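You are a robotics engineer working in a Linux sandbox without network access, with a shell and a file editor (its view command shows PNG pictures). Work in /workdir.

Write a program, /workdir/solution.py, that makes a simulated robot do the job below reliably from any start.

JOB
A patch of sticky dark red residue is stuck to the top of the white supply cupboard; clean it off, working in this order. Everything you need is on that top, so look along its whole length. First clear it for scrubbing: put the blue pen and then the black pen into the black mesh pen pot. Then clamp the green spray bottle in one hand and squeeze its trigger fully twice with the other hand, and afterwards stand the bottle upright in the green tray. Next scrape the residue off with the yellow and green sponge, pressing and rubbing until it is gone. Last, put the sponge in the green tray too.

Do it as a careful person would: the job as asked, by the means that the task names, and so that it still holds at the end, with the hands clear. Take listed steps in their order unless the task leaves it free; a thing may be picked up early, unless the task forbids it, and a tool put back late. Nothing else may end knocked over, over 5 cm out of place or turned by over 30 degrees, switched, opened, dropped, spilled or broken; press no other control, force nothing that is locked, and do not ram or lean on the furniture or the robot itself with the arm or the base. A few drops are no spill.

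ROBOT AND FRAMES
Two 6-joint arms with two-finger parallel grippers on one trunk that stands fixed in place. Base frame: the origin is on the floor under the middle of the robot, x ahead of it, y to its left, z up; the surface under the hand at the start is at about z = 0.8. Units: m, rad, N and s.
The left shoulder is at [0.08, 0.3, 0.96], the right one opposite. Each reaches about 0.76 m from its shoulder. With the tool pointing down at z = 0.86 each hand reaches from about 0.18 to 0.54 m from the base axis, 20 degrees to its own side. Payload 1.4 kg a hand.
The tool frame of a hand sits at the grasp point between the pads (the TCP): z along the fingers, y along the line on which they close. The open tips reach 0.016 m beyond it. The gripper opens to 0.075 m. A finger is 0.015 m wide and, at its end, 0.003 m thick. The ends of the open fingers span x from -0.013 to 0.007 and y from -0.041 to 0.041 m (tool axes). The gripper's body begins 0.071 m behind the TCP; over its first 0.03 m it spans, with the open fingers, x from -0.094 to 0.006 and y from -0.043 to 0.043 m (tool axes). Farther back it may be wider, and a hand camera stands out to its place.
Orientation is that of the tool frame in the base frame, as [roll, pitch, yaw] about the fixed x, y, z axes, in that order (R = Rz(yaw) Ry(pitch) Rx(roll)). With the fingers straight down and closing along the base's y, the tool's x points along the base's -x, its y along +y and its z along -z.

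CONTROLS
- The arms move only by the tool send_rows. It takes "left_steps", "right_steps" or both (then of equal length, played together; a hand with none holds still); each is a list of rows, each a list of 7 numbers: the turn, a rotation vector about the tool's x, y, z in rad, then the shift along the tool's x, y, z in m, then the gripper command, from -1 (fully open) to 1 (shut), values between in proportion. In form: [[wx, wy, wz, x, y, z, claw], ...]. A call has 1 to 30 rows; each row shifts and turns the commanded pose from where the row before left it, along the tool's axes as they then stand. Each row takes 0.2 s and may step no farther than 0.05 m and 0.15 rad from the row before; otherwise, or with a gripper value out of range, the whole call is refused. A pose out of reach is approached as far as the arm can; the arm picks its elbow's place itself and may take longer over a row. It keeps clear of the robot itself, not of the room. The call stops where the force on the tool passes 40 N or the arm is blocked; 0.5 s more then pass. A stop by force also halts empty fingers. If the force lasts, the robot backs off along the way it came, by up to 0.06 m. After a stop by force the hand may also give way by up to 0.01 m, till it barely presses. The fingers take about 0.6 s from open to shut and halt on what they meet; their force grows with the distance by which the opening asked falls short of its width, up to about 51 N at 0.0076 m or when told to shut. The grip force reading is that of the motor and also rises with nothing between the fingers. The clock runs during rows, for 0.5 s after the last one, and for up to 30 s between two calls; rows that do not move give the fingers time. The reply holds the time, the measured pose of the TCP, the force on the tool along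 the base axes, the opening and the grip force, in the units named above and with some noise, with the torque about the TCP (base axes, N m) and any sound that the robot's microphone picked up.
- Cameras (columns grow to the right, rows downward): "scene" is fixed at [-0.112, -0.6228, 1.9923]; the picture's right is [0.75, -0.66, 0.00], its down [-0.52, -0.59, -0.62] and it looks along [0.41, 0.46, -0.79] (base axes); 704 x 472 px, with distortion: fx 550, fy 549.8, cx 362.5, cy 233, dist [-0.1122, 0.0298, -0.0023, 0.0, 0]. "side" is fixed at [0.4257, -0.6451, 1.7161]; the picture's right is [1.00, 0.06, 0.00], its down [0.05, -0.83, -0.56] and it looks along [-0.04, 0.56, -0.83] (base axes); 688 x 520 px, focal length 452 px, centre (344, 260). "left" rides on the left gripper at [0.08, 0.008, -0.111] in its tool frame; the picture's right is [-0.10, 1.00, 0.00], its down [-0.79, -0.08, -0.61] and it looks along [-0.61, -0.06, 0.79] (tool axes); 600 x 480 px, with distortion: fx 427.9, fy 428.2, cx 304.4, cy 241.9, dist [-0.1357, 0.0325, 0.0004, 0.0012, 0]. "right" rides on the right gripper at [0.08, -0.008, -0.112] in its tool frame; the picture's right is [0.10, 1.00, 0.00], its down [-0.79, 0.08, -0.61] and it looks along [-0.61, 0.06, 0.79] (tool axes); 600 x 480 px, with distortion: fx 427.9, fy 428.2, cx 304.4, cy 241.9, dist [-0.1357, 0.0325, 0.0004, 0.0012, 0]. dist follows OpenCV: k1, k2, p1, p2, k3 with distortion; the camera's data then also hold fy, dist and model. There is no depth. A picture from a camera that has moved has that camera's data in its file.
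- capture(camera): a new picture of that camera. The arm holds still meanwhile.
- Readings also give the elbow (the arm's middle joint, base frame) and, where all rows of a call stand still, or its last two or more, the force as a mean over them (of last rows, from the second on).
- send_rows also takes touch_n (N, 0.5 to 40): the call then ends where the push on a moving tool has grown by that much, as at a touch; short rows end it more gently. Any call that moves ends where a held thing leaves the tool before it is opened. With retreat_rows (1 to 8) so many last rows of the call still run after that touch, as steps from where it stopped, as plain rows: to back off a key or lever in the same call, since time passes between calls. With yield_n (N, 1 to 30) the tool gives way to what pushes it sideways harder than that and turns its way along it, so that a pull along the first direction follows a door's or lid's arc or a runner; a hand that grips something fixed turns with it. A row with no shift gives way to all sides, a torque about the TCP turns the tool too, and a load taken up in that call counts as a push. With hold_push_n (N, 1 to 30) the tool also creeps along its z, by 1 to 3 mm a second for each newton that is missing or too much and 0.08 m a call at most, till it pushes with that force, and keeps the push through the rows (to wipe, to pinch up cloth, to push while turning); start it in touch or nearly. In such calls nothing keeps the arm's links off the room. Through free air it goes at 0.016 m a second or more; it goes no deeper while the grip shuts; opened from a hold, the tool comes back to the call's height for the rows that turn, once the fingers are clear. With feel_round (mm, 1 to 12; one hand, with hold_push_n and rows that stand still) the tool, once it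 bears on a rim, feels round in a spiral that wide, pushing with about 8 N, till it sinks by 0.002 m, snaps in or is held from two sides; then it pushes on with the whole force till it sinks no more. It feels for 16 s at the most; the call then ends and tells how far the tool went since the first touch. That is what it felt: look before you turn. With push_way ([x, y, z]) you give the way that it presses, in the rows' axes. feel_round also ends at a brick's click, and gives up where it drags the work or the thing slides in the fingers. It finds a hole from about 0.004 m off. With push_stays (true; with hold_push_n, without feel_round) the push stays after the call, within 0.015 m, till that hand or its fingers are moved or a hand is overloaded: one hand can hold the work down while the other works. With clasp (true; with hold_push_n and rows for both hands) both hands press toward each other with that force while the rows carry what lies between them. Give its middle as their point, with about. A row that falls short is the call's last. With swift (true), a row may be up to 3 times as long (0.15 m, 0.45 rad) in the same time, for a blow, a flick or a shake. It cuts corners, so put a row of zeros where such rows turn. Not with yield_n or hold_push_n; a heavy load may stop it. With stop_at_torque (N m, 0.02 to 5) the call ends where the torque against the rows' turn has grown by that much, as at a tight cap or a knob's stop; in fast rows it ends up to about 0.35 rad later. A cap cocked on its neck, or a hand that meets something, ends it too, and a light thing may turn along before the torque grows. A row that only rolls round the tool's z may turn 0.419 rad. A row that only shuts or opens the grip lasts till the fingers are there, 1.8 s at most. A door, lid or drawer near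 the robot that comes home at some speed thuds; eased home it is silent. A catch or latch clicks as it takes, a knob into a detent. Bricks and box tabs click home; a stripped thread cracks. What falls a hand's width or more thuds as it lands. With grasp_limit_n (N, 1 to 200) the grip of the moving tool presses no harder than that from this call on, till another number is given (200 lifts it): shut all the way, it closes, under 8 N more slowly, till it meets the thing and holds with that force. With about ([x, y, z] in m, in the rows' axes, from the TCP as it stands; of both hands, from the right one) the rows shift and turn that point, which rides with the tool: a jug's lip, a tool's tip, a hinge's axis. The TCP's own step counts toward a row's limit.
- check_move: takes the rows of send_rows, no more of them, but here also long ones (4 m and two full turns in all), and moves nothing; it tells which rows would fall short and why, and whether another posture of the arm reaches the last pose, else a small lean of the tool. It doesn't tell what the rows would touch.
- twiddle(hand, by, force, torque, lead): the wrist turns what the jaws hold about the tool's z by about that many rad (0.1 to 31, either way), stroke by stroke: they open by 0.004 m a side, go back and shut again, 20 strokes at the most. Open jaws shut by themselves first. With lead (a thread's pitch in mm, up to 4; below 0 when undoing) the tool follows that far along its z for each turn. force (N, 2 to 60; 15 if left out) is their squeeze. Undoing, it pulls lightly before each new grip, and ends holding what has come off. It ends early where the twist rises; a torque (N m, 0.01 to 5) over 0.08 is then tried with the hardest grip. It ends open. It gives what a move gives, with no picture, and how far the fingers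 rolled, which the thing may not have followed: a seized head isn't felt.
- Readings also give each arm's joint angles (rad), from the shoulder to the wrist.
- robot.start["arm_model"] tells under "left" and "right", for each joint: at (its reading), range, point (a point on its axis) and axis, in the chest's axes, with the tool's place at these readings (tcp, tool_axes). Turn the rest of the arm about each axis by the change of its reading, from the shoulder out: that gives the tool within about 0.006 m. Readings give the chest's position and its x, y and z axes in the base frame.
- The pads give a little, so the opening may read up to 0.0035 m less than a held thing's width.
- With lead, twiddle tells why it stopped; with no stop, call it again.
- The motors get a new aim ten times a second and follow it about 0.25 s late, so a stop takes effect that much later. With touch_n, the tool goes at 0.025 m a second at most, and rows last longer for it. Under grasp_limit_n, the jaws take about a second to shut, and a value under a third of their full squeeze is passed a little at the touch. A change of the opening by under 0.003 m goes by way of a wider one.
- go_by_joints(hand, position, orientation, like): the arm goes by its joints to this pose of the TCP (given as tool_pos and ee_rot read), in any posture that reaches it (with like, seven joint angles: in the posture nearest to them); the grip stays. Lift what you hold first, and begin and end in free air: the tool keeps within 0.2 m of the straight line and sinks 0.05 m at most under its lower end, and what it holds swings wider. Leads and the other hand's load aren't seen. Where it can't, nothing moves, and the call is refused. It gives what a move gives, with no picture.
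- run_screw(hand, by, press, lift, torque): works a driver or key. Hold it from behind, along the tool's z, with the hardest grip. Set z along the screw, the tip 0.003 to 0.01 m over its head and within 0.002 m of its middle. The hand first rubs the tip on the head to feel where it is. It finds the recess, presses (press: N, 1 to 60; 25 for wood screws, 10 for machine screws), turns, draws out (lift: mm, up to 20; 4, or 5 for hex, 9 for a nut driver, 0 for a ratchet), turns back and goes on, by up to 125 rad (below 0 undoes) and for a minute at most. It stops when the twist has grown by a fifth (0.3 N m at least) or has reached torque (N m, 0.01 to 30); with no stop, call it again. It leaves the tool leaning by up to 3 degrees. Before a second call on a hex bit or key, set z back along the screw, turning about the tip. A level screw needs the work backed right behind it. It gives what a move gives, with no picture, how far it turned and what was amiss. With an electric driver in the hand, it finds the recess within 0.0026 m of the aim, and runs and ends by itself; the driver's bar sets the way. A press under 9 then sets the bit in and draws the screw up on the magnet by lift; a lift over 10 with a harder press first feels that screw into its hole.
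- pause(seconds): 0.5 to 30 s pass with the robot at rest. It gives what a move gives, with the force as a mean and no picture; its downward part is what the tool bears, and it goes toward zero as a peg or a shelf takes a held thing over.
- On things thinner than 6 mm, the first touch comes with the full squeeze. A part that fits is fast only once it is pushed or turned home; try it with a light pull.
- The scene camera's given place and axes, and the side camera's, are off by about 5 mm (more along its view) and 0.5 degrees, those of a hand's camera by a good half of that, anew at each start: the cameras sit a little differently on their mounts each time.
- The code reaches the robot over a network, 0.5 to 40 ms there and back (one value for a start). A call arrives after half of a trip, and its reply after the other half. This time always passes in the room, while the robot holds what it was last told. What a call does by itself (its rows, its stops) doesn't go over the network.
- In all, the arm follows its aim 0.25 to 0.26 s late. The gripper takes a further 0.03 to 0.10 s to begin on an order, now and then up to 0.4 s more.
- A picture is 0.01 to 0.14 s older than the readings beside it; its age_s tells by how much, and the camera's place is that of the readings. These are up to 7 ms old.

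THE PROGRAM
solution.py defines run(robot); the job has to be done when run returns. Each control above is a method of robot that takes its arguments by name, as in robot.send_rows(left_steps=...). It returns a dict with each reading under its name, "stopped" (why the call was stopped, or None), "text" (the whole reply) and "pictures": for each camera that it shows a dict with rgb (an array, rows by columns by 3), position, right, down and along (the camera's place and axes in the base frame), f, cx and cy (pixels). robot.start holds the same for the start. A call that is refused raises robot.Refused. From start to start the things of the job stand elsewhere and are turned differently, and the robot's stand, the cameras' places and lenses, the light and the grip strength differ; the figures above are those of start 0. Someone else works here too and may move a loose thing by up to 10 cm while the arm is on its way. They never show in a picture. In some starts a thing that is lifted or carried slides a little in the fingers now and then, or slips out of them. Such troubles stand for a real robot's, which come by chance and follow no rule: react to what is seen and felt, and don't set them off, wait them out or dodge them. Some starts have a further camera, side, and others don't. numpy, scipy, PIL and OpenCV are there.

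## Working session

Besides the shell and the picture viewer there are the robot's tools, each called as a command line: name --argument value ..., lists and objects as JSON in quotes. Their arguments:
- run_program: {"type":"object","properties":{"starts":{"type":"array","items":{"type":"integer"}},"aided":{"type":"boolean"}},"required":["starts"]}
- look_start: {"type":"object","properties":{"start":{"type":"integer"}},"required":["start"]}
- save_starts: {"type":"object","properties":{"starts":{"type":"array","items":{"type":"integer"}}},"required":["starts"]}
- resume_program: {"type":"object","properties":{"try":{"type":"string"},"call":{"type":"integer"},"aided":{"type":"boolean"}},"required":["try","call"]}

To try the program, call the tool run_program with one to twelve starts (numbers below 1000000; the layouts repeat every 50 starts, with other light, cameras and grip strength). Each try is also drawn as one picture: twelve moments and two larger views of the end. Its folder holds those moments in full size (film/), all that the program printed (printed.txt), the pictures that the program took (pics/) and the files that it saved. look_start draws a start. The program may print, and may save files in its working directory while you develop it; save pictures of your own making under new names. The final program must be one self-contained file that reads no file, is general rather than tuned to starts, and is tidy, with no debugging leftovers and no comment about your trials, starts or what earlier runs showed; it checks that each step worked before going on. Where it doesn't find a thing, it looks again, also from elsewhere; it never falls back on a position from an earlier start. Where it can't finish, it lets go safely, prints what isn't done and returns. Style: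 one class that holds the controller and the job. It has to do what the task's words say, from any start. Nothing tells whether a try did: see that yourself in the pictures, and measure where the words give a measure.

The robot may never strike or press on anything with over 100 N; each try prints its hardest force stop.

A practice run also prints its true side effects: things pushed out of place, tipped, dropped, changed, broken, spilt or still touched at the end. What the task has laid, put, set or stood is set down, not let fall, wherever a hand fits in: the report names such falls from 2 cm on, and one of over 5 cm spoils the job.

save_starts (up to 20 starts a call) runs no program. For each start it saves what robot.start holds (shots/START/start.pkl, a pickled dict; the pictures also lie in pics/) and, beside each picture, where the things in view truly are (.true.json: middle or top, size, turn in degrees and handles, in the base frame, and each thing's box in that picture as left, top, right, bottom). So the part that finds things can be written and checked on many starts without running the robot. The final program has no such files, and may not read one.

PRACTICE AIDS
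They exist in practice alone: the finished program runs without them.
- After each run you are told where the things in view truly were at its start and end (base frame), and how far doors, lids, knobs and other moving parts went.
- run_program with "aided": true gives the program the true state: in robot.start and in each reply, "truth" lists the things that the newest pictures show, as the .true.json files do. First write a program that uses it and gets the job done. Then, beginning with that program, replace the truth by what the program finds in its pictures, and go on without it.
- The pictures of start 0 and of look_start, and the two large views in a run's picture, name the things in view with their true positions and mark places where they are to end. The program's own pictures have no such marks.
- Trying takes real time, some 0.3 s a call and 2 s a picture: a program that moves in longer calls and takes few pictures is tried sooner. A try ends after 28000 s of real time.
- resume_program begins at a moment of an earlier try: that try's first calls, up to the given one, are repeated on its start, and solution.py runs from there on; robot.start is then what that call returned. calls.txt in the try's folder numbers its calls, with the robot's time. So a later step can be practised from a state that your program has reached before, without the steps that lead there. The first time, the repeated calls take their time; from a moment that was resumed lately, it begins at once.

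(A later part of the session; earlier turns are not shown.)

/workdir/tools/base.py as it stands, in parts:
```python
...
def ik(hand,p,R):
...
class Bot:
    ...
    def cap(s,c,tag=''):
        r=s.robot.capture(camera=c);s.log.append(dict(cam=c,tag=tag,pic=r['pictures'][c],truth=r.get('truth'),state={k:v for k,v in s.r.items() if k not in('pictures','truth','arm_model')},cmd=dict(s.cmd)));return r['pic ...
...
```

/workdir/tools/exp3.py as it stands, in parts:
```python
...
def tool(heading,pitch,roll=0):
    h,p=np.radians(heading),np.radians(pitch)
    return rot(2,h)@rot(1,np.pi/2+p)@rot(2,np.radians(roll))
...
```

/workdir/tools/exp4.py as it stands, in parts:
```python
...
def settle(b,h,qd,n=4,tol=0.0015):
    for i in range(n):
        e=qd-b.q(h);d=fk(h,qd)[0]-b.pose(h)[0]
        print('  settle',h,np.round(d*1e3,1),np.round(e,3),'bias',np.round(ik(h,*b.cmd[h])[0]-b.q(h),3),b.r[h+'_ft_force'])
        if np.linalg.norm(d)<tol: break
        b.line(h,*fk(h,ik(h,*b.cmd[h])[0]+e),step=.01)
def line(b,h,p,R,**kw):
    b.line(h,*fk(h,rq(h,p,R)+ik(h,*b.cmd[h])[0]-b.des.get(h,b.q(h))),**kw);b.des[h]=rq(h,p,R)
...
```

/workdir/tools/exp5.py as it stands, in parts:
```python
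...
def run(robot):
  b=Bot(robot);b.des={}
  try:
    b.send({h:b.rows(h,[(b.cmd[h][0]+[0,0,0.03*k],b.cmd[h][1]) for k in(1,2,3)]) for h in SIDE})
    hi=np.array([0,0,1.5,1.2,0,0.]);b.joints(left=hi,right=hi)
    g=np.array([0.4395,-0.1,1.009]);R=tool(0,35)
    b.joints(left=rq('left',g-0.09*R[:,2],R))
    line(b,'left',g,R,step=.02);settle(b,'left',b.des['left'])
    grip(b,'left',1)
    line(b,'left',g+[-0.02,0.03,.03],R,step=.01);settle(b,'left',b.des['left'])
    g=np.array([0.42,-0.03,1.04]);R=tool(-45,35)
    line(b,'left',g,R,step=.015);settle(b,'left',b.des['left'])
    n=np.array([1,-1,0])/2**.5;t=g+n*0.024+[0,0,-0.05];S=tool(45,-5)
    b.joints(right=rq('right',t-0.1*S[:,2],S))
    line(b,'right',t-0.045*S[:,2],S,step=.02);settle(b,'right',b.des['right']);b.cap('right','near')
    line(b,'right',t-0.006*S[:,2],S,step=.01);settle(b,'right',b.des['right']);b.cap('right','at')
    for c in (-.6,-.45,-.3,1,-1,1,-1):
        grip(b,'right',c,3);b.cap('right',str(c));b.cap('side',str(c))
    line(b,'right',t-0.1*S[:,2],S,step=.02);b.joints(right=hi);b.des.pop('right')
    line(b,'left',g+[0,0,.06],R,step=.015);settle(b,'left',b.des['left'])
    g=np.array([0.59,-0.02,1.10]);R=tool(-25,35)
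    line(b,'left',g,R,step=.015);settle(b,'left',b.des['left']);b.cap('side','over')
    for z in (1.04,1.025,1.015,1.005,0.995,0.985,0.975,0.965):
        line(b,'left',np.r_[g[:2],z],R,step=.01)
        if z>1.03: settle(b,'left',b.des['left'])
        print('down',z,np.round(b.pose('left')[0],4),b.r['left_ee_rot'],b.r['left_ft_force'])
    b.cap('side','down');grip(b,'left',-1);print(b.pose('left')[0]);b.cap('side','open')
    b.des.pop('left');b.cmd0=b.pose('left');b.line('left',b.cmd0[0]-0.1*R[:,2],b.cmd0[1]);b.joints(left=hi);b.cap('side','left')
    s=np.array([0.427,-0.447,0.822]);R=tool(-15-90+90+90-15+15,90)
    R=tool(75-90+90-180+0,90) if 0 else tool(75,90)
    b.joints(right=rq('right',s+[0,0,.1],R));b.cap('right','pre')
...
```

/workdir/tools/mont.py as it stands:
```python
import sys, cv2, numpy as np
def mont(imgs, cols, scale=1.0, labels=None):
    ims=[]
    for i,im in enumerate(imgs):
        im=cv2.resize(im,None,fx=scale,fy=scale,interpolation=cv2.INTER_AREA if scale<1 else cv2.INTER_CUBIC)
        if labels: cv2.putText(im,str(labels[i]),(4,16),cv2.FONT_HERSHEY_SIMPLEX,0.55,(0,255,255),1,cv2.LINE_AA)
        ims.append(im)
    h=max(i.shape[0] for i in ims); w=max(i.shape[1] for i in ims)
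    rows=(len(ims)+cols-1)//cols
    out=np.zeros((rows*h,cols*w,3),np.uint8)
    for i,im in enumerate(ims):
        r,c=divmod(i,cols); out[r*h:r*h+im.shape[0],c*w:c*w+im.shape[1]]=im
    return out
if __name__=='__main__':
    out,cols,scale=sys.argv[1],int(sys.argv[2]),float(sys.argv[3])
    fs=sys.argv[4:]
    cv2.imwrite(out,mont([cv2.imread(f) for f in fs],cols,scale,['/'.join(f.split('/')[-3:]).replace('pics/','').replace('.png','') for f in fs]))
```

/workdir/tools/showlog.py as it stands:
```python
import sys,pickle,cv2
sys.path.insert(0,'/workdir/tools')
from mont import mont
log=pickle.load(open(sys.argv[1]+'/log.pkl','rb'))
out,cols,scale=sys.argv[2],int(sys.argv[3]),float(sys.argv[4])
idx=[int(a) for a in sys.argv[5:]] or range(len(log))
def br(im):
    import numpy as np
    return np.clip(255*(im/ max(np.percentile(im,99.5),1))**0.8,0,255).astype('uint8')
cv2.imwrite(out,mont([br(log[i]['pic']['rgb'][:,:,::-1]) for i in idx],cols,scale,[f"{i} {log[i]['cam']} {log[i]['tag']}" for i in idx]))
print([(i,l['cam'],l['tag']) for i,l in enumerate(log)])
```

run_program --starts '[0]' --aided true

```text
start 0: the program crashed; ended at 49 s after 54 calls; force stops 0; side effects: spray is still touched; picture: runs/009_start0/film.png
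truly, at the start (base frame, m): pen middle [0.406, 0.206, 0.805], turned 28.0 degrees; pen pot middle [0.664, 0.173, 0.849], turned 0.0 degrees; pen middle [0.372, 0.027, 0.805], turned 56.0 degrees; small spray bottle middle [0.448, -0.1, 0.912], turned -180.0 degrees; small spray bottle trigger middle [0.479, -0.1, 0.98], turned to -0.0 degrees (shut 0.0, open 20.0); returns tray top [0.624, -0.085, 0.803], turned 2.0 degrees; sponge middle [0.427, -0.447, 0.816]; returns tray middle [0.624, -0.085, 0.825], turned -178.0 degrees; packed tray middle [0.476, 0.5, 0.755], turned -90.0 degrees; whiteboard wiper middle [0.62, -0.4, 0.814], turned -180.0 degrees; right supply cupboard door middle [0.325, -0.299, 0.541], turned to 0.0 degrees (shut 0.0, open 108.0); left supply cupboard door middle [0.325, 0.099, 0.541], turned to 0.0 degrees (shut 0.0, open 108.0)
truly, at the end (base frame, m): pen middle [0.406, 0.206, 0.805], turned 28.0 degrees; pen pot middle [0.664, 0.173, 0.849], turned 0.0 degrees; pen middle [0.372, 0.027, 0.805], turned 56.0 degrees; small spray bottle middle [0.423, -0.038, 1.0], turned 135.0 degrees; small spray bottle trigger middle [0.446, -0.06, 1.067], turned to -0.0 degrees (shut 0.0, open 20.0); returns tray top [0.624, -0.085, 0.803], turned 2.0 degrees; sponge middle [0.427, -0.447, 0.816]; returns tray middle [0.624, -0.085, 0.825], turned -178.0 degrees; whiteboard wiper middle [0.62, -0.4, 0.814], turned -180.0 degrees
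truly, parts that move: small spray bottle trigger turns from 0 (shut) to 20 (open) degrees: -0 at the start, -0 to 20 on the way, -0 at the end; right supply cupboard door turns from 0 (shut) to 108 (open) degrees: 0 at the start, 0 to 0 on the way, 0 at the end; left supply cupboard door turns from 0 (shut) to 108 (open) degrees: 0 at the start, 0 to 0 on the way, 0 at the end
lick', 'stopped in row 2 (right hand): the held thing left the tool; the commanded pose is now the measured one']
grip right 0.0592 9.8 [-0.3, 1.0, 2.5] []
grip right 0.0526 25.7 [0.4, -0.4, -0.5] []
grip right 0.0529 49.5 [0.7, 0.1, 1.0] []
grip right 0.0745 0.2 [-0.3, -1.9, -0.1] []
  ! None ['heard: click']
grip right 0.0527 51.2 [-0.1, 0.7, -0.2] []
grip right 0.0751 0.2 [-0.3, -1.6, -1.6] []
  settle left [ -3.5 -14.1  30.4] [-0.015 -0.031 -0.017 -0.05   0.031 -0.017] bias [-0.01  -0.061 -0.048 -0.139  0.038 -0.018] [-6.6, 6.4, -11.4]
  settle left [ 0.4  1.3 16.9] [ 0.006 -0.031  0.006 -0.027  0.011 -0.005] bias [-0.004 -0.092 -0.042 -0.166  0.048 -0.023] [-3.8, 4.7, -10.9]
  settle left [0.4 1.  0.5] [ 0.002 -0.007  0.011 -0.011  0.001 -0.001] bias [-0.002 -0.1   -0.031 -0.177  0.049 -0.024] [-0.9, 0.0, -7.4]
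near [-0.0, ([0.427, -0.447, 0.816], None, None)]
at [-0.0, ([0.427, -0.447, 0.816], None, None)]
-0.6 [4.2, ([0.427, -0.447, 0.816], None, None)]
-0.6 [4.2, ([0.427, -0.447, 0.816], None, None)]
-0.45 [8.7, ([0.427, -0.447, 0.816], None, None)]
-0.45 [8.7, ([0.427, -0.447, 0.816], None, None)]
-0.3 [20.0, ([0.427, -0.447, 0.816], None, None)]
-0.3 [20.0, ([0.427, -0.447, 0.816], None, None)]
1 [20.0, ([0.427, -0.447, 0.816], None, None)]
1 [20.0, ([0.427, -0.447, 0.816], None, None)]
-1 [-0.0, ([0.427, -0.447, 0.816], None, None)]
-1 [-0.0, ([0.427, -0.447, 0.816], None, None)]
1 [20.0, ([0.427, -0.447, 0.816], None, None)]
1 [20.0, ([0.427, -0.447, 0.816], None, None)]
-1 [-0.0, ([0.427, -0.447, 0.816], None, None)]
-1 [-0.0, ([0.427, -0.447, 0.816], None, None)]
Traceback (most recent call last):
  File "solution.py", line 173, in run
    line(b,'left',g,R,step=.015);settle(b,'left',b.des['left']);b.cap('side','over')
    ~~~~^^^^^^^^^^^^^^^^^^^^^^^^
  File "solution.py", line 128, in line
    b.line(h,*fk(h,rq(h,p,R)+ik(h,*b.cmd[h])[0]-b.des.get(h,b.q(h))),**kw);b.des[h]=rq(h,p,R)
                   ~~^^^^^^^
  File "solution.py", line 100, in rq
    q,m=ik(h,np.array(p)-R@OFF[h][1],R);assert m>0.02,(h,q,m);return q-OFF[h][0]
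                                               ^^^^^^
AssertionError: ('left', array([-0.5664524 ,  0.93816956,  0.24017101,  1.00731557, -0.10648876,
       -0.07491743]), np.float64(-1.118125752572508))
```

```bash
cd /workdir; head -40 runs/009_start0/printed.txt | cut -c1-260; python3 tools/showlog.py runs/009_start0 view/c.png 4 0.7 0 1 2 4 6 8 9 10 12 13 14 15; tail -22 runs/009_start0/calls.txt
```

```text
  settle left [ 1.9 -1.  -4.7] [ 0.007  0.021 -0.03   0.022  0.017  0.012] bias [ 0.004  0.016 -0.005 -0.002  0.004  0.007] [-4.6, 6.1, -0.7]
  settle left [-0.8 -0.2  4.4] [-0.002 -0.001 -0.015  0.015 -0.002 -0.005] bias [ 0.002  0.015 -0.019  0.014  0.001  0.002] [-4.7, 7.0, -3.8]
  settle left [ 0.3  1.4 -1. ] [ 0.002 -0.003  0.006 -0.003 -0.002 -0.004] bias [ 0.004  0.012 -0.013  0.011 -0.001 -0.002] [-3.4, 6.6, -4.2]
  settle left [ 0.3  0.2 -0.6] [-0.    -0.003  0.01  -0.008 -0.002 -0.   ] bias [ 0.003  0.009 -0.003  0.004 -0.003 -0.002] [0.1, -0.9, -0.4]
grip left 0.0237 50.7 [-2.5, 3.9, 0.2] []
  settle left [ 0.3  1.7 27.4] [-0.    -0.054  0.005 -0.021 -0.008  0.003] bias [ 0.003 -0.042 -0.008 -0.009 -0.009  0.001] [6.6, -11.3, 0.3]
  settle left [ 5.6 -5.6 13. ] [-0.002 -0.003 -0.017 -0.033 -0.016  0.002] bias [ 0.001 -0.046 -0.024 -0.042 -0.025  0.004] [2.0, -5.3, -4.9]
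  settle left [ 2.7 -0.2  3.6] [-0.    -0.    -0.003 -0.012 -0.016  0.002] bias [ 0.001 -0.046 -0.027 -0.053 -0.041  0.006] [2.2, -3.3, -4.5]
  settle left [ 1.3 -1.4  2.8] [-0.002 -0.    -0.002 -0.01  -0.008 -0.004] bias [-0.001 -0.046 -0.028 -0.063 -0.05   0.002] [0.6, -0.3, -6.0]
  settle left [-1.3 -6.3  1.5] [ 0.007  0.003  0.002 -0.021  0.057  0.002] bias [ 0.006 -0.043 -0.026 -0.084  0.007  0.004] [4.4, -4.8, -2.6]
  settle left [ 2.  -1.9  0.9] [ 0.     0.005 -0.001 -0.013  0.001 -0.003] bias [ 0.006 -0.039 -0.028 -0.098  0.008  0.002] [4.3, -5.2, -2.8]
  settle left [-0.5 -0.5 -1.8] [-0.001  0.005 -0.001  0.003  0.001 -0.003] bias [ 0.005 -0.034 -0.029 -0.095  0.008 -0.001] [1.8, -3.2, -4.3]
  settle left [-0.7 -0.1 -2.1] [-0.001  0.005 -0.001  0.007 -0.001 -0.001] bias [ 0.005 -0.029 -0.03  -0.088  0.007 -0.002] [2.1, -2.2, -3.7]
  settle right [ 3.2  2.1 -3.4] [ 0.003  0.018 -0.013  0.005  0.008 -0.001] bias [ 0.007  0.009 -0.01   0.004  0.007  0.   ] [-3.3, -1.9, 1.9]
  settle right [-0.3 -0.9  1.1] [ 0.002 -0.006  0.002  0.001  0.006 -0.001] bias [ 0.009  0.004 -0.008  0.005  0.013 -0.001] [-1.9, -1.8, -2.1]
  settle right [3.1 1.5 4.6] [ 0.004  0.    -0.014  0.001  0.01  -0.004] bias [ 0.011  0.009 -0.024  0.005  0.017 -0.004] [-3.3, -3.4, -3.1]
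  settle right [1.5 0.  4.7] [-0.003 -0.002 -0.003 -0.013 -0.002  0.002] bias [ 0.009  0.008 -0.027 -0.008  0.015 -0.003] [-3.6, -4.6, 0.8]
  settle right [ 0.7 -0.8  4.7] [-0.003 -0.004  0.002 -0.016 -0.002 -0.   ] bias [ 0.006  0.004 -0.025 -0.024  0.014 -0.003] [-4.0, -4.5, -1.0]
  settle right [ 0.5 -0.7  4.3] [-0.003 -0.005  0.002 -0.011 -0.002  0.003] bias [ 0.003 -0.    -0.024 -0.035  0.012 -0.   ] [-1.9, -2.8, -1.4]
grip right 0.0613 7.8 [-3.5, -1.8, -0.5] []
  ! stopped in row 2 (right hand): the held thing left the tool; the commanded pose is now the measured one ['heard: click', 'stopped in row 2 (right hand): the held thing left the tool; the commanded pose is now the measured one']
grip right 0.0592 9.8 [-0.3, 1.0, 2.5] []
grip right 0.0526 25.7 [0.4, -0.4, -0.5] []
grip right 0.0529 49.5 [0.7, 0.1, 1.0] []
grip right 0.0745 0.2 [-0.3, -1.9, -0.1] []
  ! None ['heard: click']
grip right 0.0527 51.2 [-0.1, 0.7, -0.2] []
grip right 0.0751 0.2 [-0.3, -1.6, -1.6] []
  settle left [ -3.5 -14.1  30.4] [-0.015 -0.031 -0.017 -0.05   0.031 -0.017] bias [-0.01  -0.061 -0.048 -0.139  0.038 -0.018] [-6.6, 6.4, -11.4]
  settle left [ 0.4  1.3 16.9] [ 0.006 -0.031  0.006 -0.027  0.011 -0.005] bias [-0.004 -0.092 -0.042 -0.166  0.048 -0.023] [-3.8, 4.7, -10.9]
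  settle left [0.4 1.  0.5] [ 0.002 -0.007  0.011 -0.011  0.001 -0.001] bias [-0.002 -0.1   -0.031 -0.177  0.049 -0.024] [-0.9, 0.0, -7.4]
near [-0.0, ([0.427, -0.447, 0.816], None, None)]
at [-0.0, ([0.427, -0.447, 0.816], None, None)]
-0.6 [4.2, ([0.427, -0.447, 0.816], None, None)]
-0.6 [4.2, ([0.427, -0.447, 0.816], None, None)]
-0.45 [8.7, ([0.427, -0.447, 0.816], None, None)]
-0.45 [8.7, ([0.427, -0.447, 0.816], None, None)]
-0.3 [20.0, ([0.427, -0.447, 0.816], None, None)]
-0.3 [20.0, ([0.427, -0.447, 0.816], None, None)]
1 [20.0, ([0.427, -0.447, 0.816], None, None)]
[(0, 'right', 'near'), (1, 'right', 'at'), (2, 'right', '-0.6'), (3, 'side', '-0.6'), (4, 'right', '-0.45'), (5, 'side', '-0.45'), (6, 'right', '-0.3'), (7, 'side', '-0.3'), (8, 'right', '1'), (9, 'side', '1'), (10, 'right', '-1'), (11, 'side', '-1'), (12, 'right', '1'), (13, 'side', '1'), (14, 'right', '-1'), (15, 'side', '-1')]
33 33.5 s capture
34 33.5 s capture
35 34.7 s send_rows
36 34.7 s capture
37 34.7 s capture
38 35.9 s send_rows
39 35.9 s capture
40 36.0 s capture
41 37.3 s send_rows
42 37.3 s capture
43 37.4 s capture
44 38.7 s send_rows
45 38.8 s capture
46 38.8 s capture
47 40.1 s send_rows
48 40.2 s capture
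49 40.2 s capture
50 41.8 s send_rows
51 45.7 s send_rows
52 47.0 s send_rows
53 48.4 s send_rows
54 49.3 s send_rows
```

View /workdir/view/c.png

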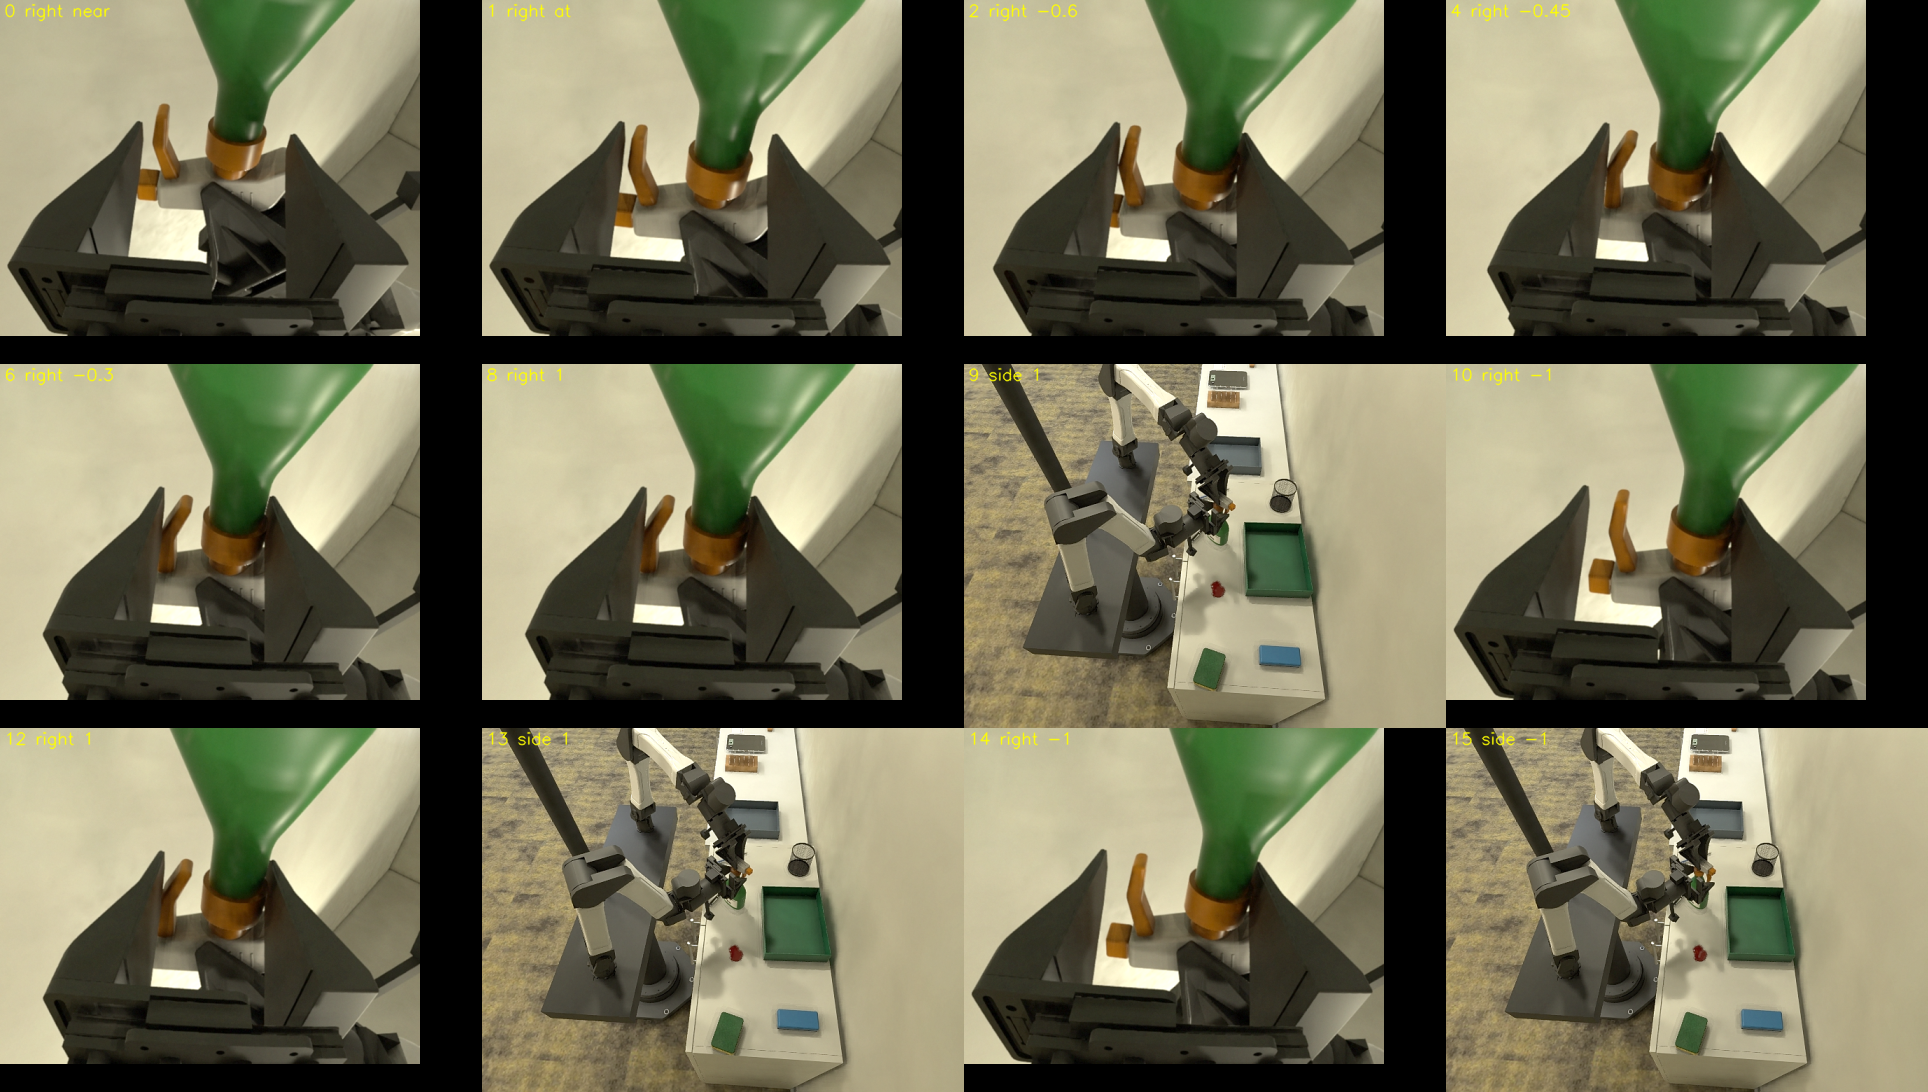

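```bash
cd /workdir; python3 - <<'E'
s=open('tools/exp5.py').read()
a=s.index("    line(b,'left',g+[-0.02");c=s.index("    for z in (1.04")
s=s[:a]+"""    line(b,'left',g+[0,0,.07],R,step=.01);settle(b,'left',b.des['left'],6)
    g=np.array([0.575,-0.01,1.075]);R=tool(-25,15)
    line(b,'left',g,R,step=.015);settle(b,'left',b.des['left']);b.cap('side','over')
"""+s[c:]
s=s.replace("R=tool(0,35)","R=tool(0,15)")
open('tools/exp5.py','w').write(s)
E
cat tools/base.py tools/coll.py tools/exp3.py tools/exp4.py tools/exp5.py > solution.py; python3 -c "
exec(open('solution.py').read())
for p,R in(([0.575,-0.01,1.075],tool(-25,15)),([0.4395-.09,-0.1,1.03],tool(0,15)),([0.4395,-0.1,1.08],tool(0,15))): print(ik('left',np.array(p),R))
"
```

```text
(array([-0.57655412,  0.43015095,  1.46050123, -0.05558005, -0.13541391,
       -0.03651558]), np.float64(0.920330225059268))
(array([-1.23355464,  0.3796445 ,  1.60299358,  0.26884299, -1.14695565,
       -0.6358679 ]), np.float64(0.38904435169299956))
(array([-1.04848388,  0.48989432,  1.29090801,  0.28287575, -0.99202774,
       -0.42253988]), np.float64(0.5439722557289579))
```

run_program --starts '[0]' --aided true

```text
start 0: the program ran to its end; ended at 108 s after 93 calls; force stops 1, the hardest at 40 N; side effects: sponge is still touched; picture: runs/010_start0/film.png
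truly, at the start (base frame, m): pen middle [0.406, 0.206, 0.805], turned 28.0 degrees; pen pot middle [0.664, 0.173, 0.849], turned 0.0 degrees; pen middle [0.372, 0.027, 0.805], turned 56.0 degrees; small spray bottle middle [0.448, -0.1, 0.912], turned -180.0 degrees; small spray bottle trigger middle [0.479, -0.1, 0.98], turned to -0.0 degrees (shut 0.0, open 20.0); returns tray top [0.624, -0.085, 0.803], turned 2.0 degrees; sponge middle [0.427, -0.447, 0.816]; returns tray middle [0.624, -0.085, 0.825], turned -178.0 degrees; packed tray middle [0.476, 0.5, 0.755], turned -90.0 degrees; whiteboard wiper middle [0.62, -0.4, 0.814], turned -180.0 degrees; right supply cupboard door middle [0.325, -0.299, 0.541], turned to 0.0 degrees (shut 0.0, open 108.0); left supply cupboard door middle [0.325, 0.099, 0.541], turned to 0.0 degrees (shut 0.0, open 108.0)
truly, at the end (base frame, m): pen middle [0.406, 0.206, 0.805], turned 28.0 degrees; pen pot middle [0.664, 0.173, 0.849], turned 0.0 degrees; pen middle [0.372, 0.027, 0.805], turned 56.0 degrees; small spray bottle middle [0.604, -0.034, 0.915], turned 155.0 degrees; small spray bottle trigger middle [0.632, -0.047, 0.983], turned to -0.0 degrees (shut 0.0, open 20.0); returns tray top [0.624, -0.085, 0.803], turned 2.0 degrees; sponge middle [0.423, -0.212, 0.833]; returns tray middle [0.624, -0.085, 0.825], turned -178.0 degrees; whiteboard wiper middle [0.62, -0.4, 0.814], turned -180.0 degrees; right supply cupboard door middle [0.325, -0.299, 0.541], turned to 0.0 degrees (shut 0.0, open 108.0); packed tray middle [0.476, 0.5, 0.755], turned -90.0 degrees; left supply cupboard door middle [0.325, 0.099, 0.541], turned to 0.0 degrees (shut 0.0, open 108.0)
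truly, parts that move: small spray bottle trigger turns from 0 (shut) to 20 (open) degrees: -0 at the start, -0 to -0 on the way, -0 at the end; right supply cupboard door turns from 0 (shut) to 108 (open) degrees: 0 at the start, 0 to 0 on the way, 0 at the end; left supply cupboard door turns from 0 (shut) to 108 (open) degrees: 0 at the start, 0 to 0 on the way, 0 at the end
 None ['stops so far: 1, the hardest at 40 N']
  ! None ['stops so far: 1, the hardest at 40 N']
  ! None ['stops so far: 1, the hardest at 40 N']
  ! None ['stops so far: 1, the hardest at 40 N']
push [ 0.4287 -0.2022  0.8164] [-6.7, -4.2, 12.3] .367, 0.717, 0.0, 1.525, 0.955, 1.621, -0.827]
right_elbow: [0.2381, -0.2308, 1.16]
right joints allow a turn about the tool's z of: [2.967, -1.222]
chest position: [-0.0001, 0.0, 0.96]
chest axes: [[1.0, 0.0, 0.0002], [0.0, 1.0, -0.0001], [-0.0002, 0.0001, 1.0]]
stops so far: 1, the hardest at 40 N
  ! None ['stops so far: 1, the hardest at 40 N']
rub [ 0.4303 -0.2023  0.8164] [-4.5, -3.0, 12.0] 0.0092
  ! None ['stops so far: 1, the hardest at 40 N']
  ! None ['stops so far: 1, the hardest at 40 N']
  ! None ['stops so far: 1, the hardest at 40 N']
  ! None ['stops so far: 1, the hardest at 40 N']
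push [ 0.4281 -0.2047  0.8166] [-5.5, -3.1, 13.0] les: [0.365, 0.721, 0.0, 1.524, 0.962, 1.628, -0.829]
right_elbow: [0.24, -0.2316, 1.1585]
right joints allow a turn about the tool's z of: [2.967, -1.222]
chest position: [-0.0001, 0.0, 0.96]
chest axes: [[1.0, 0.0, 0.0002], [0.0, 1.0, 0.0], [-0.0002, 0.0, 1.0]]
stops so far: 1, the hardest at 40 N
  ! None ['stops so far: 1, the hardest at 40 N']
rub [ 0.4292 -0.2048  0.8167] [-6.4, -5.5, 10.2] 0.0092
  ! None ['stops so far: 1, the hardest at 40 N']
  ! None ['stops so far: 1, the hardest at 40 N']
  ! None ['stops so far: 1, the hardest at 40 N']
over [-0.0, ([0.427, -0.447, 0.816], None, None)]
down [-0.0, ([0.427, -0.447, 0.816], None, None)]
open [-0.0, ([0.427, -0.447, 0.816], None, None)]
left [-0.0, ([0.427, -0.447, 0.816], None, None)]
pre [-0.0, ([0.427, -0.447, 0.816], None, None)]
near [-0.0, ([0.427, -0.447, 0.817], None, None)]
at [-0.0, ([0.416, -0.46, 0.835], None, None)]
grip [-0.0, ([0.412, -0.458, 0.833], None, None)]
over [-0.0, ([0.42, -0.22, 0.872], None, None)]
rub [-0.0, ([0.428, -0.202, 0.833], None, None)]
lift [-0.0, ([0.422, -0.272, 0.863], None, None)]
lift [-0.0, ([0.422, -0.272, 0.863], None, None)]
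rub [-0.0, ([0.427, -0.21, 0.833], None, None)]
lift [-0.0, ([0.423, -0.273, 0.863], None, None)]
lift [-0.0, ([0.423, -0.273, 0.863], None, None)]
rub [-0.0, ([0.426, -0.212, 0.833], None, None)]
lift [-0.0, ([0.423, -0.274, 0.865], None, None)]
lift [-0.0, ([0.423, -0.274, 0.865], None, None)]
rub [-0.0, ([0.425, -0.215, 0.833], None, None)]
lift [-0.0, ([0.425, -0.275, 0.865], None, None)]
lift [-0.0, ([0.425, -0.275, 0.865], None, None)]
```

```bash
cd /workdir; grep -v "stops so far" runs/010_start0/printed.txt | grep -v "^right_elbow\|^right joints\|^chest" | head -60 | cut -c1-200; python3 tools/showlog.py runs/010_start0 view/c.png 4 0.7 1 4 5 6 7 8 9 10 11 13 19 20
```

```text
  settle left [ 3.7 -3.2  5.1] [ 0.006  0.007 -0.033  0.022  0.017  0.006] bias [ 0.004  0.013 -0.014 -0.001  0.006  0.003] [-5.5, 8.2, -0.3]
  settle left [-0.4  2.7 -2.1] [ 0.002 -0.006  0.009  0.008  0.005 -0.   ] bias [ 0.006  0.007 -0.005  0.006  0.01   0.003] [-3.0, 6.1, -1.9]
  settle left [0.1 2.1 1.5] [ 0.001 -0.006  0.     0.008 -0.004 -0.003] bias [ 0.007  0.002 -0.005  0.014  0.006 -0.001] [-1.9, 4.7, -0.8]
  settle left [-0.1  0.5  3.6] [-0.001 -0.006  0.    -0.003 -0.004  0.002] bias [ 0.006 -0.004 -0.005  0.01   0.001  0.001] [-2.8, 4.3, -1.5]
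grip left 0.0239 50.9 [-1.9, 1.9, 0.9] []
  settle left [ 3.7 -4.1 38.3] [-0.003 -0.034 -0.025 -0.065 -0.023  0.007] bias [ 0.002 -0.038 -0.029 -0.055 -0.022  0.007] [-2.5, 4.9, -8.3]
  settle left [-0.3  3.  14.4] [-0.001 -0.025  0.008 -0.025 -0.018  0.002] bias [ 0.001 -0.063 -0.021 -0.08  -0.04   0.009] [0.2, 1.8, -8.4]
  settle left [ 0.9 -1.1 -7.5] [-0.001  0.015 -0.002  0.001 -0.006 -0.003] bias [-0.    -0.048 -0.023 -0.079 -0.047  0.005] [4.6, -7.8, -2.9]
  settle left [ 0.8 -2.2 -7.2] [ 0.001  0.013 -0.002  0.001  0.005 -0.001] bias [ 0.001 -0.035 -0.024 -0.078 -0.042  0.004] [0.9, -1.2, -3.4]
  settle left [ 0.7 -2.2 -6.7] [ 0.001  0.013 -0.002  0.001  0.003 -0.001] bias [ 0.001 -0.022 -0.026 -0.077 -0.04   0.002] [-1.4, 3.6, -3.0]
  settle left [-0.2 -0.9  0.1] [-0.001  0.001 -0.002  0.001  0.003 -0.001] bias [ 0.    -0.021 -0.028 -0.076 -0.037  0.001] [-0.6, 1.7, -4.5]
  settle left [ 1.8 -8.2 11.8] [ 0.001  0.004 -0.018 -0.025  0.042  0.004] bias [ 0.002 -0.017 -0.044 -0.102  0.003  0.006] [0.5, -1.8, -3.5]
  settle left [ 2.1 -0.7  8.7] [-0.    -0.003 -0.004 -0.021 -0.005 -0.001] bias [ 0.002 -0.02  -0.048 -0.122 -0.002  0.004] [-1.9, -0.4, -5.5]
  settle left [-0.7  0.3  1.4] [-0.    -0.005  0.007 -0.005 -0.001 -0.003] bias [ 0.002 -0.024 -0.042 -0.127 -0.003  0.001] [-3.3, 1.6, -4.2]
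  settle left [-0.5  0.8  0.5] [ 0.001 -0.005  0.007 -0.005  0.    -0.003] bias [ 0.002 -0.029 -0.035 -0.131 -0.003 -0.003] [-2.8, 1.7, -6.0]
  settle left [-2.1  2.2 -6.4] [ 0.001 -0.006  0.027 -0.013  0.    -0.003] bias [ 0.002 -0.03  -0.015 -0.14  -0.003 -0.003] [0.4, -0.8, -3.8]
  settle left [-0.8  0.5  2. ] [ 0.001 -0.006 -0.006  0.015  0.002  0.001] bias [ 0.003 -0.035 -0.021 -0.124 -0.    -0.002] [-0.1, 0.9, -6.6]
  settle left [-0.5  0.9  2.2] [ 0.001 -0.006 -0.006  0.015  0.     0.001] bias [ 0.004 -0.041 -0.027 -0.109 -0.    -0.002] [0.4, -0.2, -4.8]
  settle left [-0.2  0.4  3.1] [ 0.001 -0.004 -0.006  0.008  0.     0.001] bias [ 0.004 -0.045 -0.033 -0.101  0.    -0.001] [1.5, -2.3, -4.2]
down 1.04 [ 0.5731 -0.0161  1.0449] [-3.025, 1.327, 2.798] [-6.7, 3.3, -8.6]
down 1.025 [ 0.5723 -0.0158  1.0393] [-3.019, 1.334, 2.805] [1.6, -1.7, -4.0]
down 1.015 [ 0.5721 -0.0159  1.0367] [-3.007, 1.344, 2.815] [0.6, 0.0, -3.8]
down 1.005 [ 0.5717 -0.0154  1.0248] [-3.009, 1.342, 2.813] [-1.2, 0.1, -2.9]
down 0.995 [ 0.5727 -0.0163  1.0205] [-2.993, 1.355, 2.829] [-0.2, -0.6, -2.0]
down 0.985 [ 0.5749 -0.0181  1.0211] [-2.95, 1.386, 2.872] [2.8, -0.7, 0.6]
down 0.975 [ 0.5765 -0.0193  1.0212] [-2.906, 1.407, 2.915] [-1.5, 0.4, 0.9]
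down 0.965 [ 0.5787 -0.0205  1.0212] [-2.838, 1.431, 2.983] [0.0, 0.4, 2.2]
grip left 0.0751 0.0 [-0.8, 0.1, 0.9] []
[ 0.5824 -0.022   1.0345]
  settle right [-4.7  1.8 -5. ] [ 0.001  0.012  0.005  0.009 -0.     0.004] bias [-0.002  0.016  0.011  0.003  0.006  0.   ] [-0.6, 0.5, 1.9]
  settle right [-1.9  1.4 -1.1] [ 0.001  0.005 -0.002  0.01  -0.001  0.004] bias [-0.001  0.021  0.008  0.013  0.005  0.004] [-0.1, 1.3, 2.5]
  settle right [-1.9  1.4  0.5] [ 0.001 -0.    -0.     0.012 -0.005  0.001] bias [-0.     0.021  0.008  0.024 -0.     0.005] [-0.7, -0.3, 2.3]
  settle right [-0.8  0.7  0.5] [-0.    -0.    -0.     0.005 -0.003  0.001] bias [-0.001  0.02   0.007  0.029 -0.003  0.007] [-3.7, 1.2, 2.5]
  settle right [-6.7  2.5 -8.9] [-0.     0.013  0.017 -0.004 -0.005  0.001] bias [-0.001  0.034  0.025  0.02  -0.005  0.007] [2.5, -0.7, 7.9]
  settle right [-6.4  2.8 -8.8] [ 0.001  0.015  0.015 -0.002 -0.005  0.001] bias [ 0.     0.049  0.039  0.018 -0.011  0.008] [5.7, -1.2, 10.3]
  settle right [-6.2  2.2 -8.7] [-0.002  0.019  0.008  0.003 -0.007  0.001] bias [-0.002  0.069  0.047  0.021 -0.018  0.009] [5.3, 0.3, 14.1]
  settle right [-5.8  1.7 -8.6] [-0.004  0.015  0.01  -0.001 -0.01  -0.001] bias [-0.006  0.084  0.057  0.019 -0.028  0.008] [1.1, 1.5, 17.9]
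grip right 0.0199 15.5 [-3.3, 2.3, 2.9] []
  settle right [ 2.8 18.1  0.2] [ 0.007 -0.013 -0.003 -0.028 -0.083 -0.002] bias [ 0.     0.071  0.053 -0.008 -0.112  0.006] [0.2, 0.7, 1.7]
  settle right [ 3.6 13.   2.1] [ 0.005 -0.011 -0.006 -0.018 -0.054  0.003] bias [ 0.005  0.06   0.047 -0.026 -0.166  0.01 ] [0.1, -1.4, 0.9]
  settle right [4.5 3.5 2.8] [ 0.005 -0.006 -0.006 -0.011  0.004  0.001] bias [ 0.009  0.054  0.04  -0.036 -0.162  0.011] [2.8, -0.1, -0.4]
  settle right [-1.5 -6.   3.3] [-0.    -0.004 -0.001  0.017  0.03   0.003] bias [ 0.009  0.05   0.039 -0.019 -0.133  0.014] [5.7, 2.4, -1.2]
push [ 0.432  -0.1922  0.8167] [2.9, 1.5, 8.8] 375, 0.731, 0.0, 1.497, 0.96, 1.593, -0.819]
rub [ 0.4333 -0.1929  0.8161] [-6.1, -1.6, 11.3] 0.0092
push [ 0.4297 -0.1999  0.8164] [-7.4, -3.7, 13.2]  0.723, 0.0, 1.517, 0.958, 1.616, -0.826]
rub [ 0.4311 -0.2002  0.8164] [-8.3, -4.2, 12.6] 0.0092
push [ 0.4287 -0.2022  0.8164] [-6.7, -4.2, 12.3] .367, 0.717, 0.0, 1.525, 0.955, 1.621, -0.827]
rub [ 0.4303 -0.2023  0.8164] [-4.5, -3.0, 12.0] 0.0092
push [ 0.4281 -0.2047  0.8166] [-5.5, -3.1, 13.0] les: [0.365, 0.721, 0.0, 1.524, 0.962, 1.628, -0.829]
rub [ 0.4292 -0.2048  0.8167] [-6.4, -5.5, 10.2] 0.0092
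over [-0.0, ([0.427, -0.447, 0.816], None, None)]
down [-0.0, ([0.427, -0.447, 0.816], None, None)]
open [-0.0, ([0.427, -0.447, 0.816], None, None)]
left [-0.0, ([0.427, -0.447, 0.816], None, None)]
pre [-0.0, ([0.427, -0.447, 0.816], None, None)]
near [-0.0, ([0.427, -0.447, 0.817], None, None)]
at [-0.0, ([0.416, -0.46, 0.835], None, None)]
grip [-0.0, ([0.412, -0.458, 0.833], None, None)]
over [-0.0, ([0.42, -0.22, 0.872], None, None)]
rub [-0.0, ([0.428, -0.202, 0.833], None, None)]
[(0, 'side', 'over'), (1, 'side', 'down'), (2, 'side', 'open'), (3, 'side', 'left'), (4, 'right', 'pre'), (5, 'right', 'near'), (6, 'right', 'at'), (7, 'right', 'grip'), (8, 'right', 'over'), (9, 'side', 'rub'), (10, 'side', 'lift'), (11, 'right', 'lift'), (12, 'side', 'rub'), (13, 'side', 'lift'), (14, 'right', 'lift'), (15, 'side', 'rub'), (16, 'side', 'lift'), (17, 'right', 'lift'), (18, 'side', 'rub'), (19, 'side', 'lift'), (20, 'right', 'lift')]
```

View /workdir/view/c.png

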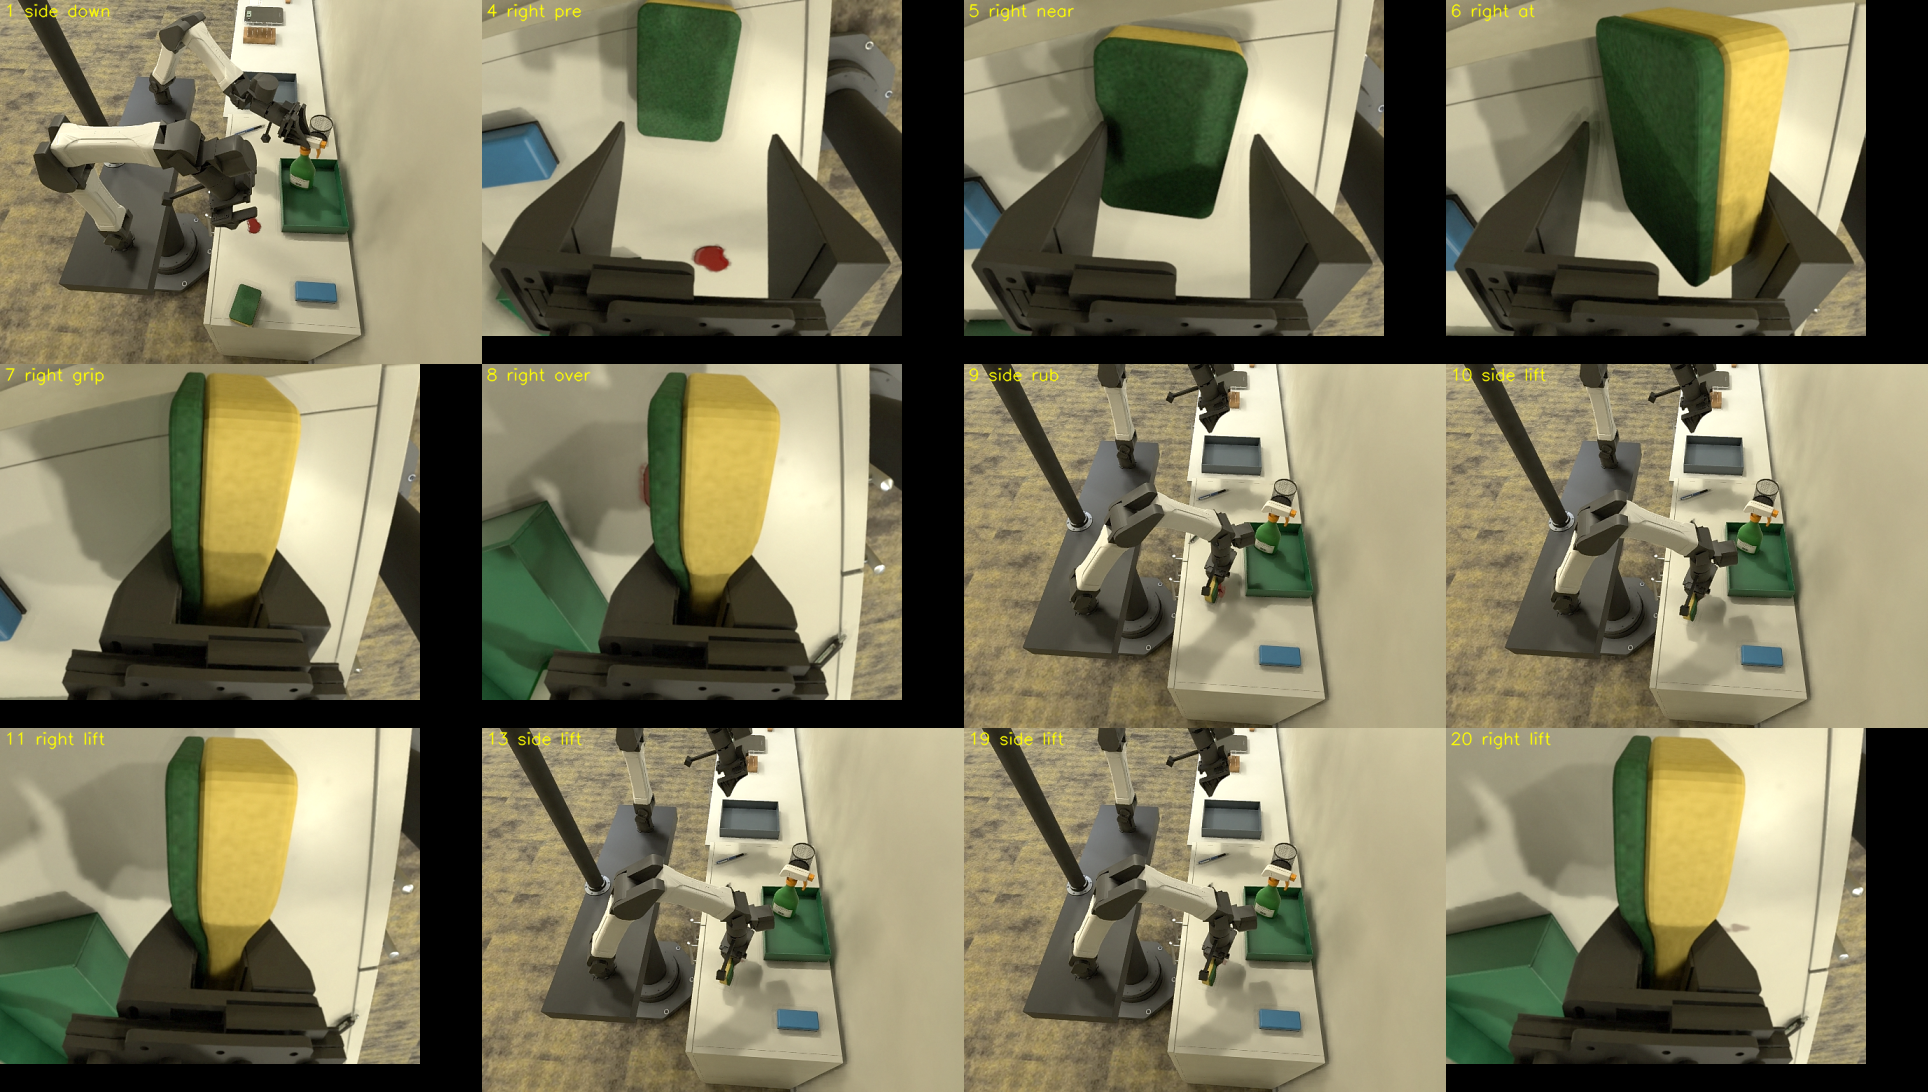

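```bash
cd /workdir; grep -n "stopped" runs/010_start0/printed.txt | cut -c1-300 | head; ls runs/010_start0/film; python3 - <<'E'
import pickle,cv2,sys,numpy as np
sys.path.insert(0,'tools');from mont import mont
L=pickle.load(open('runs/010_start0/log.pkl','rb'))
ims=[cv2.resize(L[i]['pic']['rgb'][300:360,335:395,::-1],None,fx=6,fy=6,interpolation=cv2.INTER_NEAREST) for i in(3,9,10,13,19)]
ims+=[cv2.resize(L[i]['pic']['rgb'][y:y+120,x:x+120,::-1],None,fx=3,fy=3,interpolation=cv2.INTER_NEAREST) for i,x,y in((4,270,310),(11,360,230),(14,360,230),(17,360,230),(20,360,230))]
cv2.imwrite('view/a.png',mont(ims,5))
E
```

```text
38:  ! stopped in row 1 (right hand): the force on the tool passed its limit at 40 N (the readings are from after the stop); the commanded pose is now the measured one ['stops so far: 1, the hardest at 40 N', 'stopped in row 1 (right hand): the force on the tool passed its limit at 40 N (the reading
00_0s.png
01_12s.png
02_17s.png
03_28s.png
04_40s.png
05_51s.png
06_57s.png
07_69s.png
08_81s.png
09_93s.png
10_98s.png
11_108s.png
```

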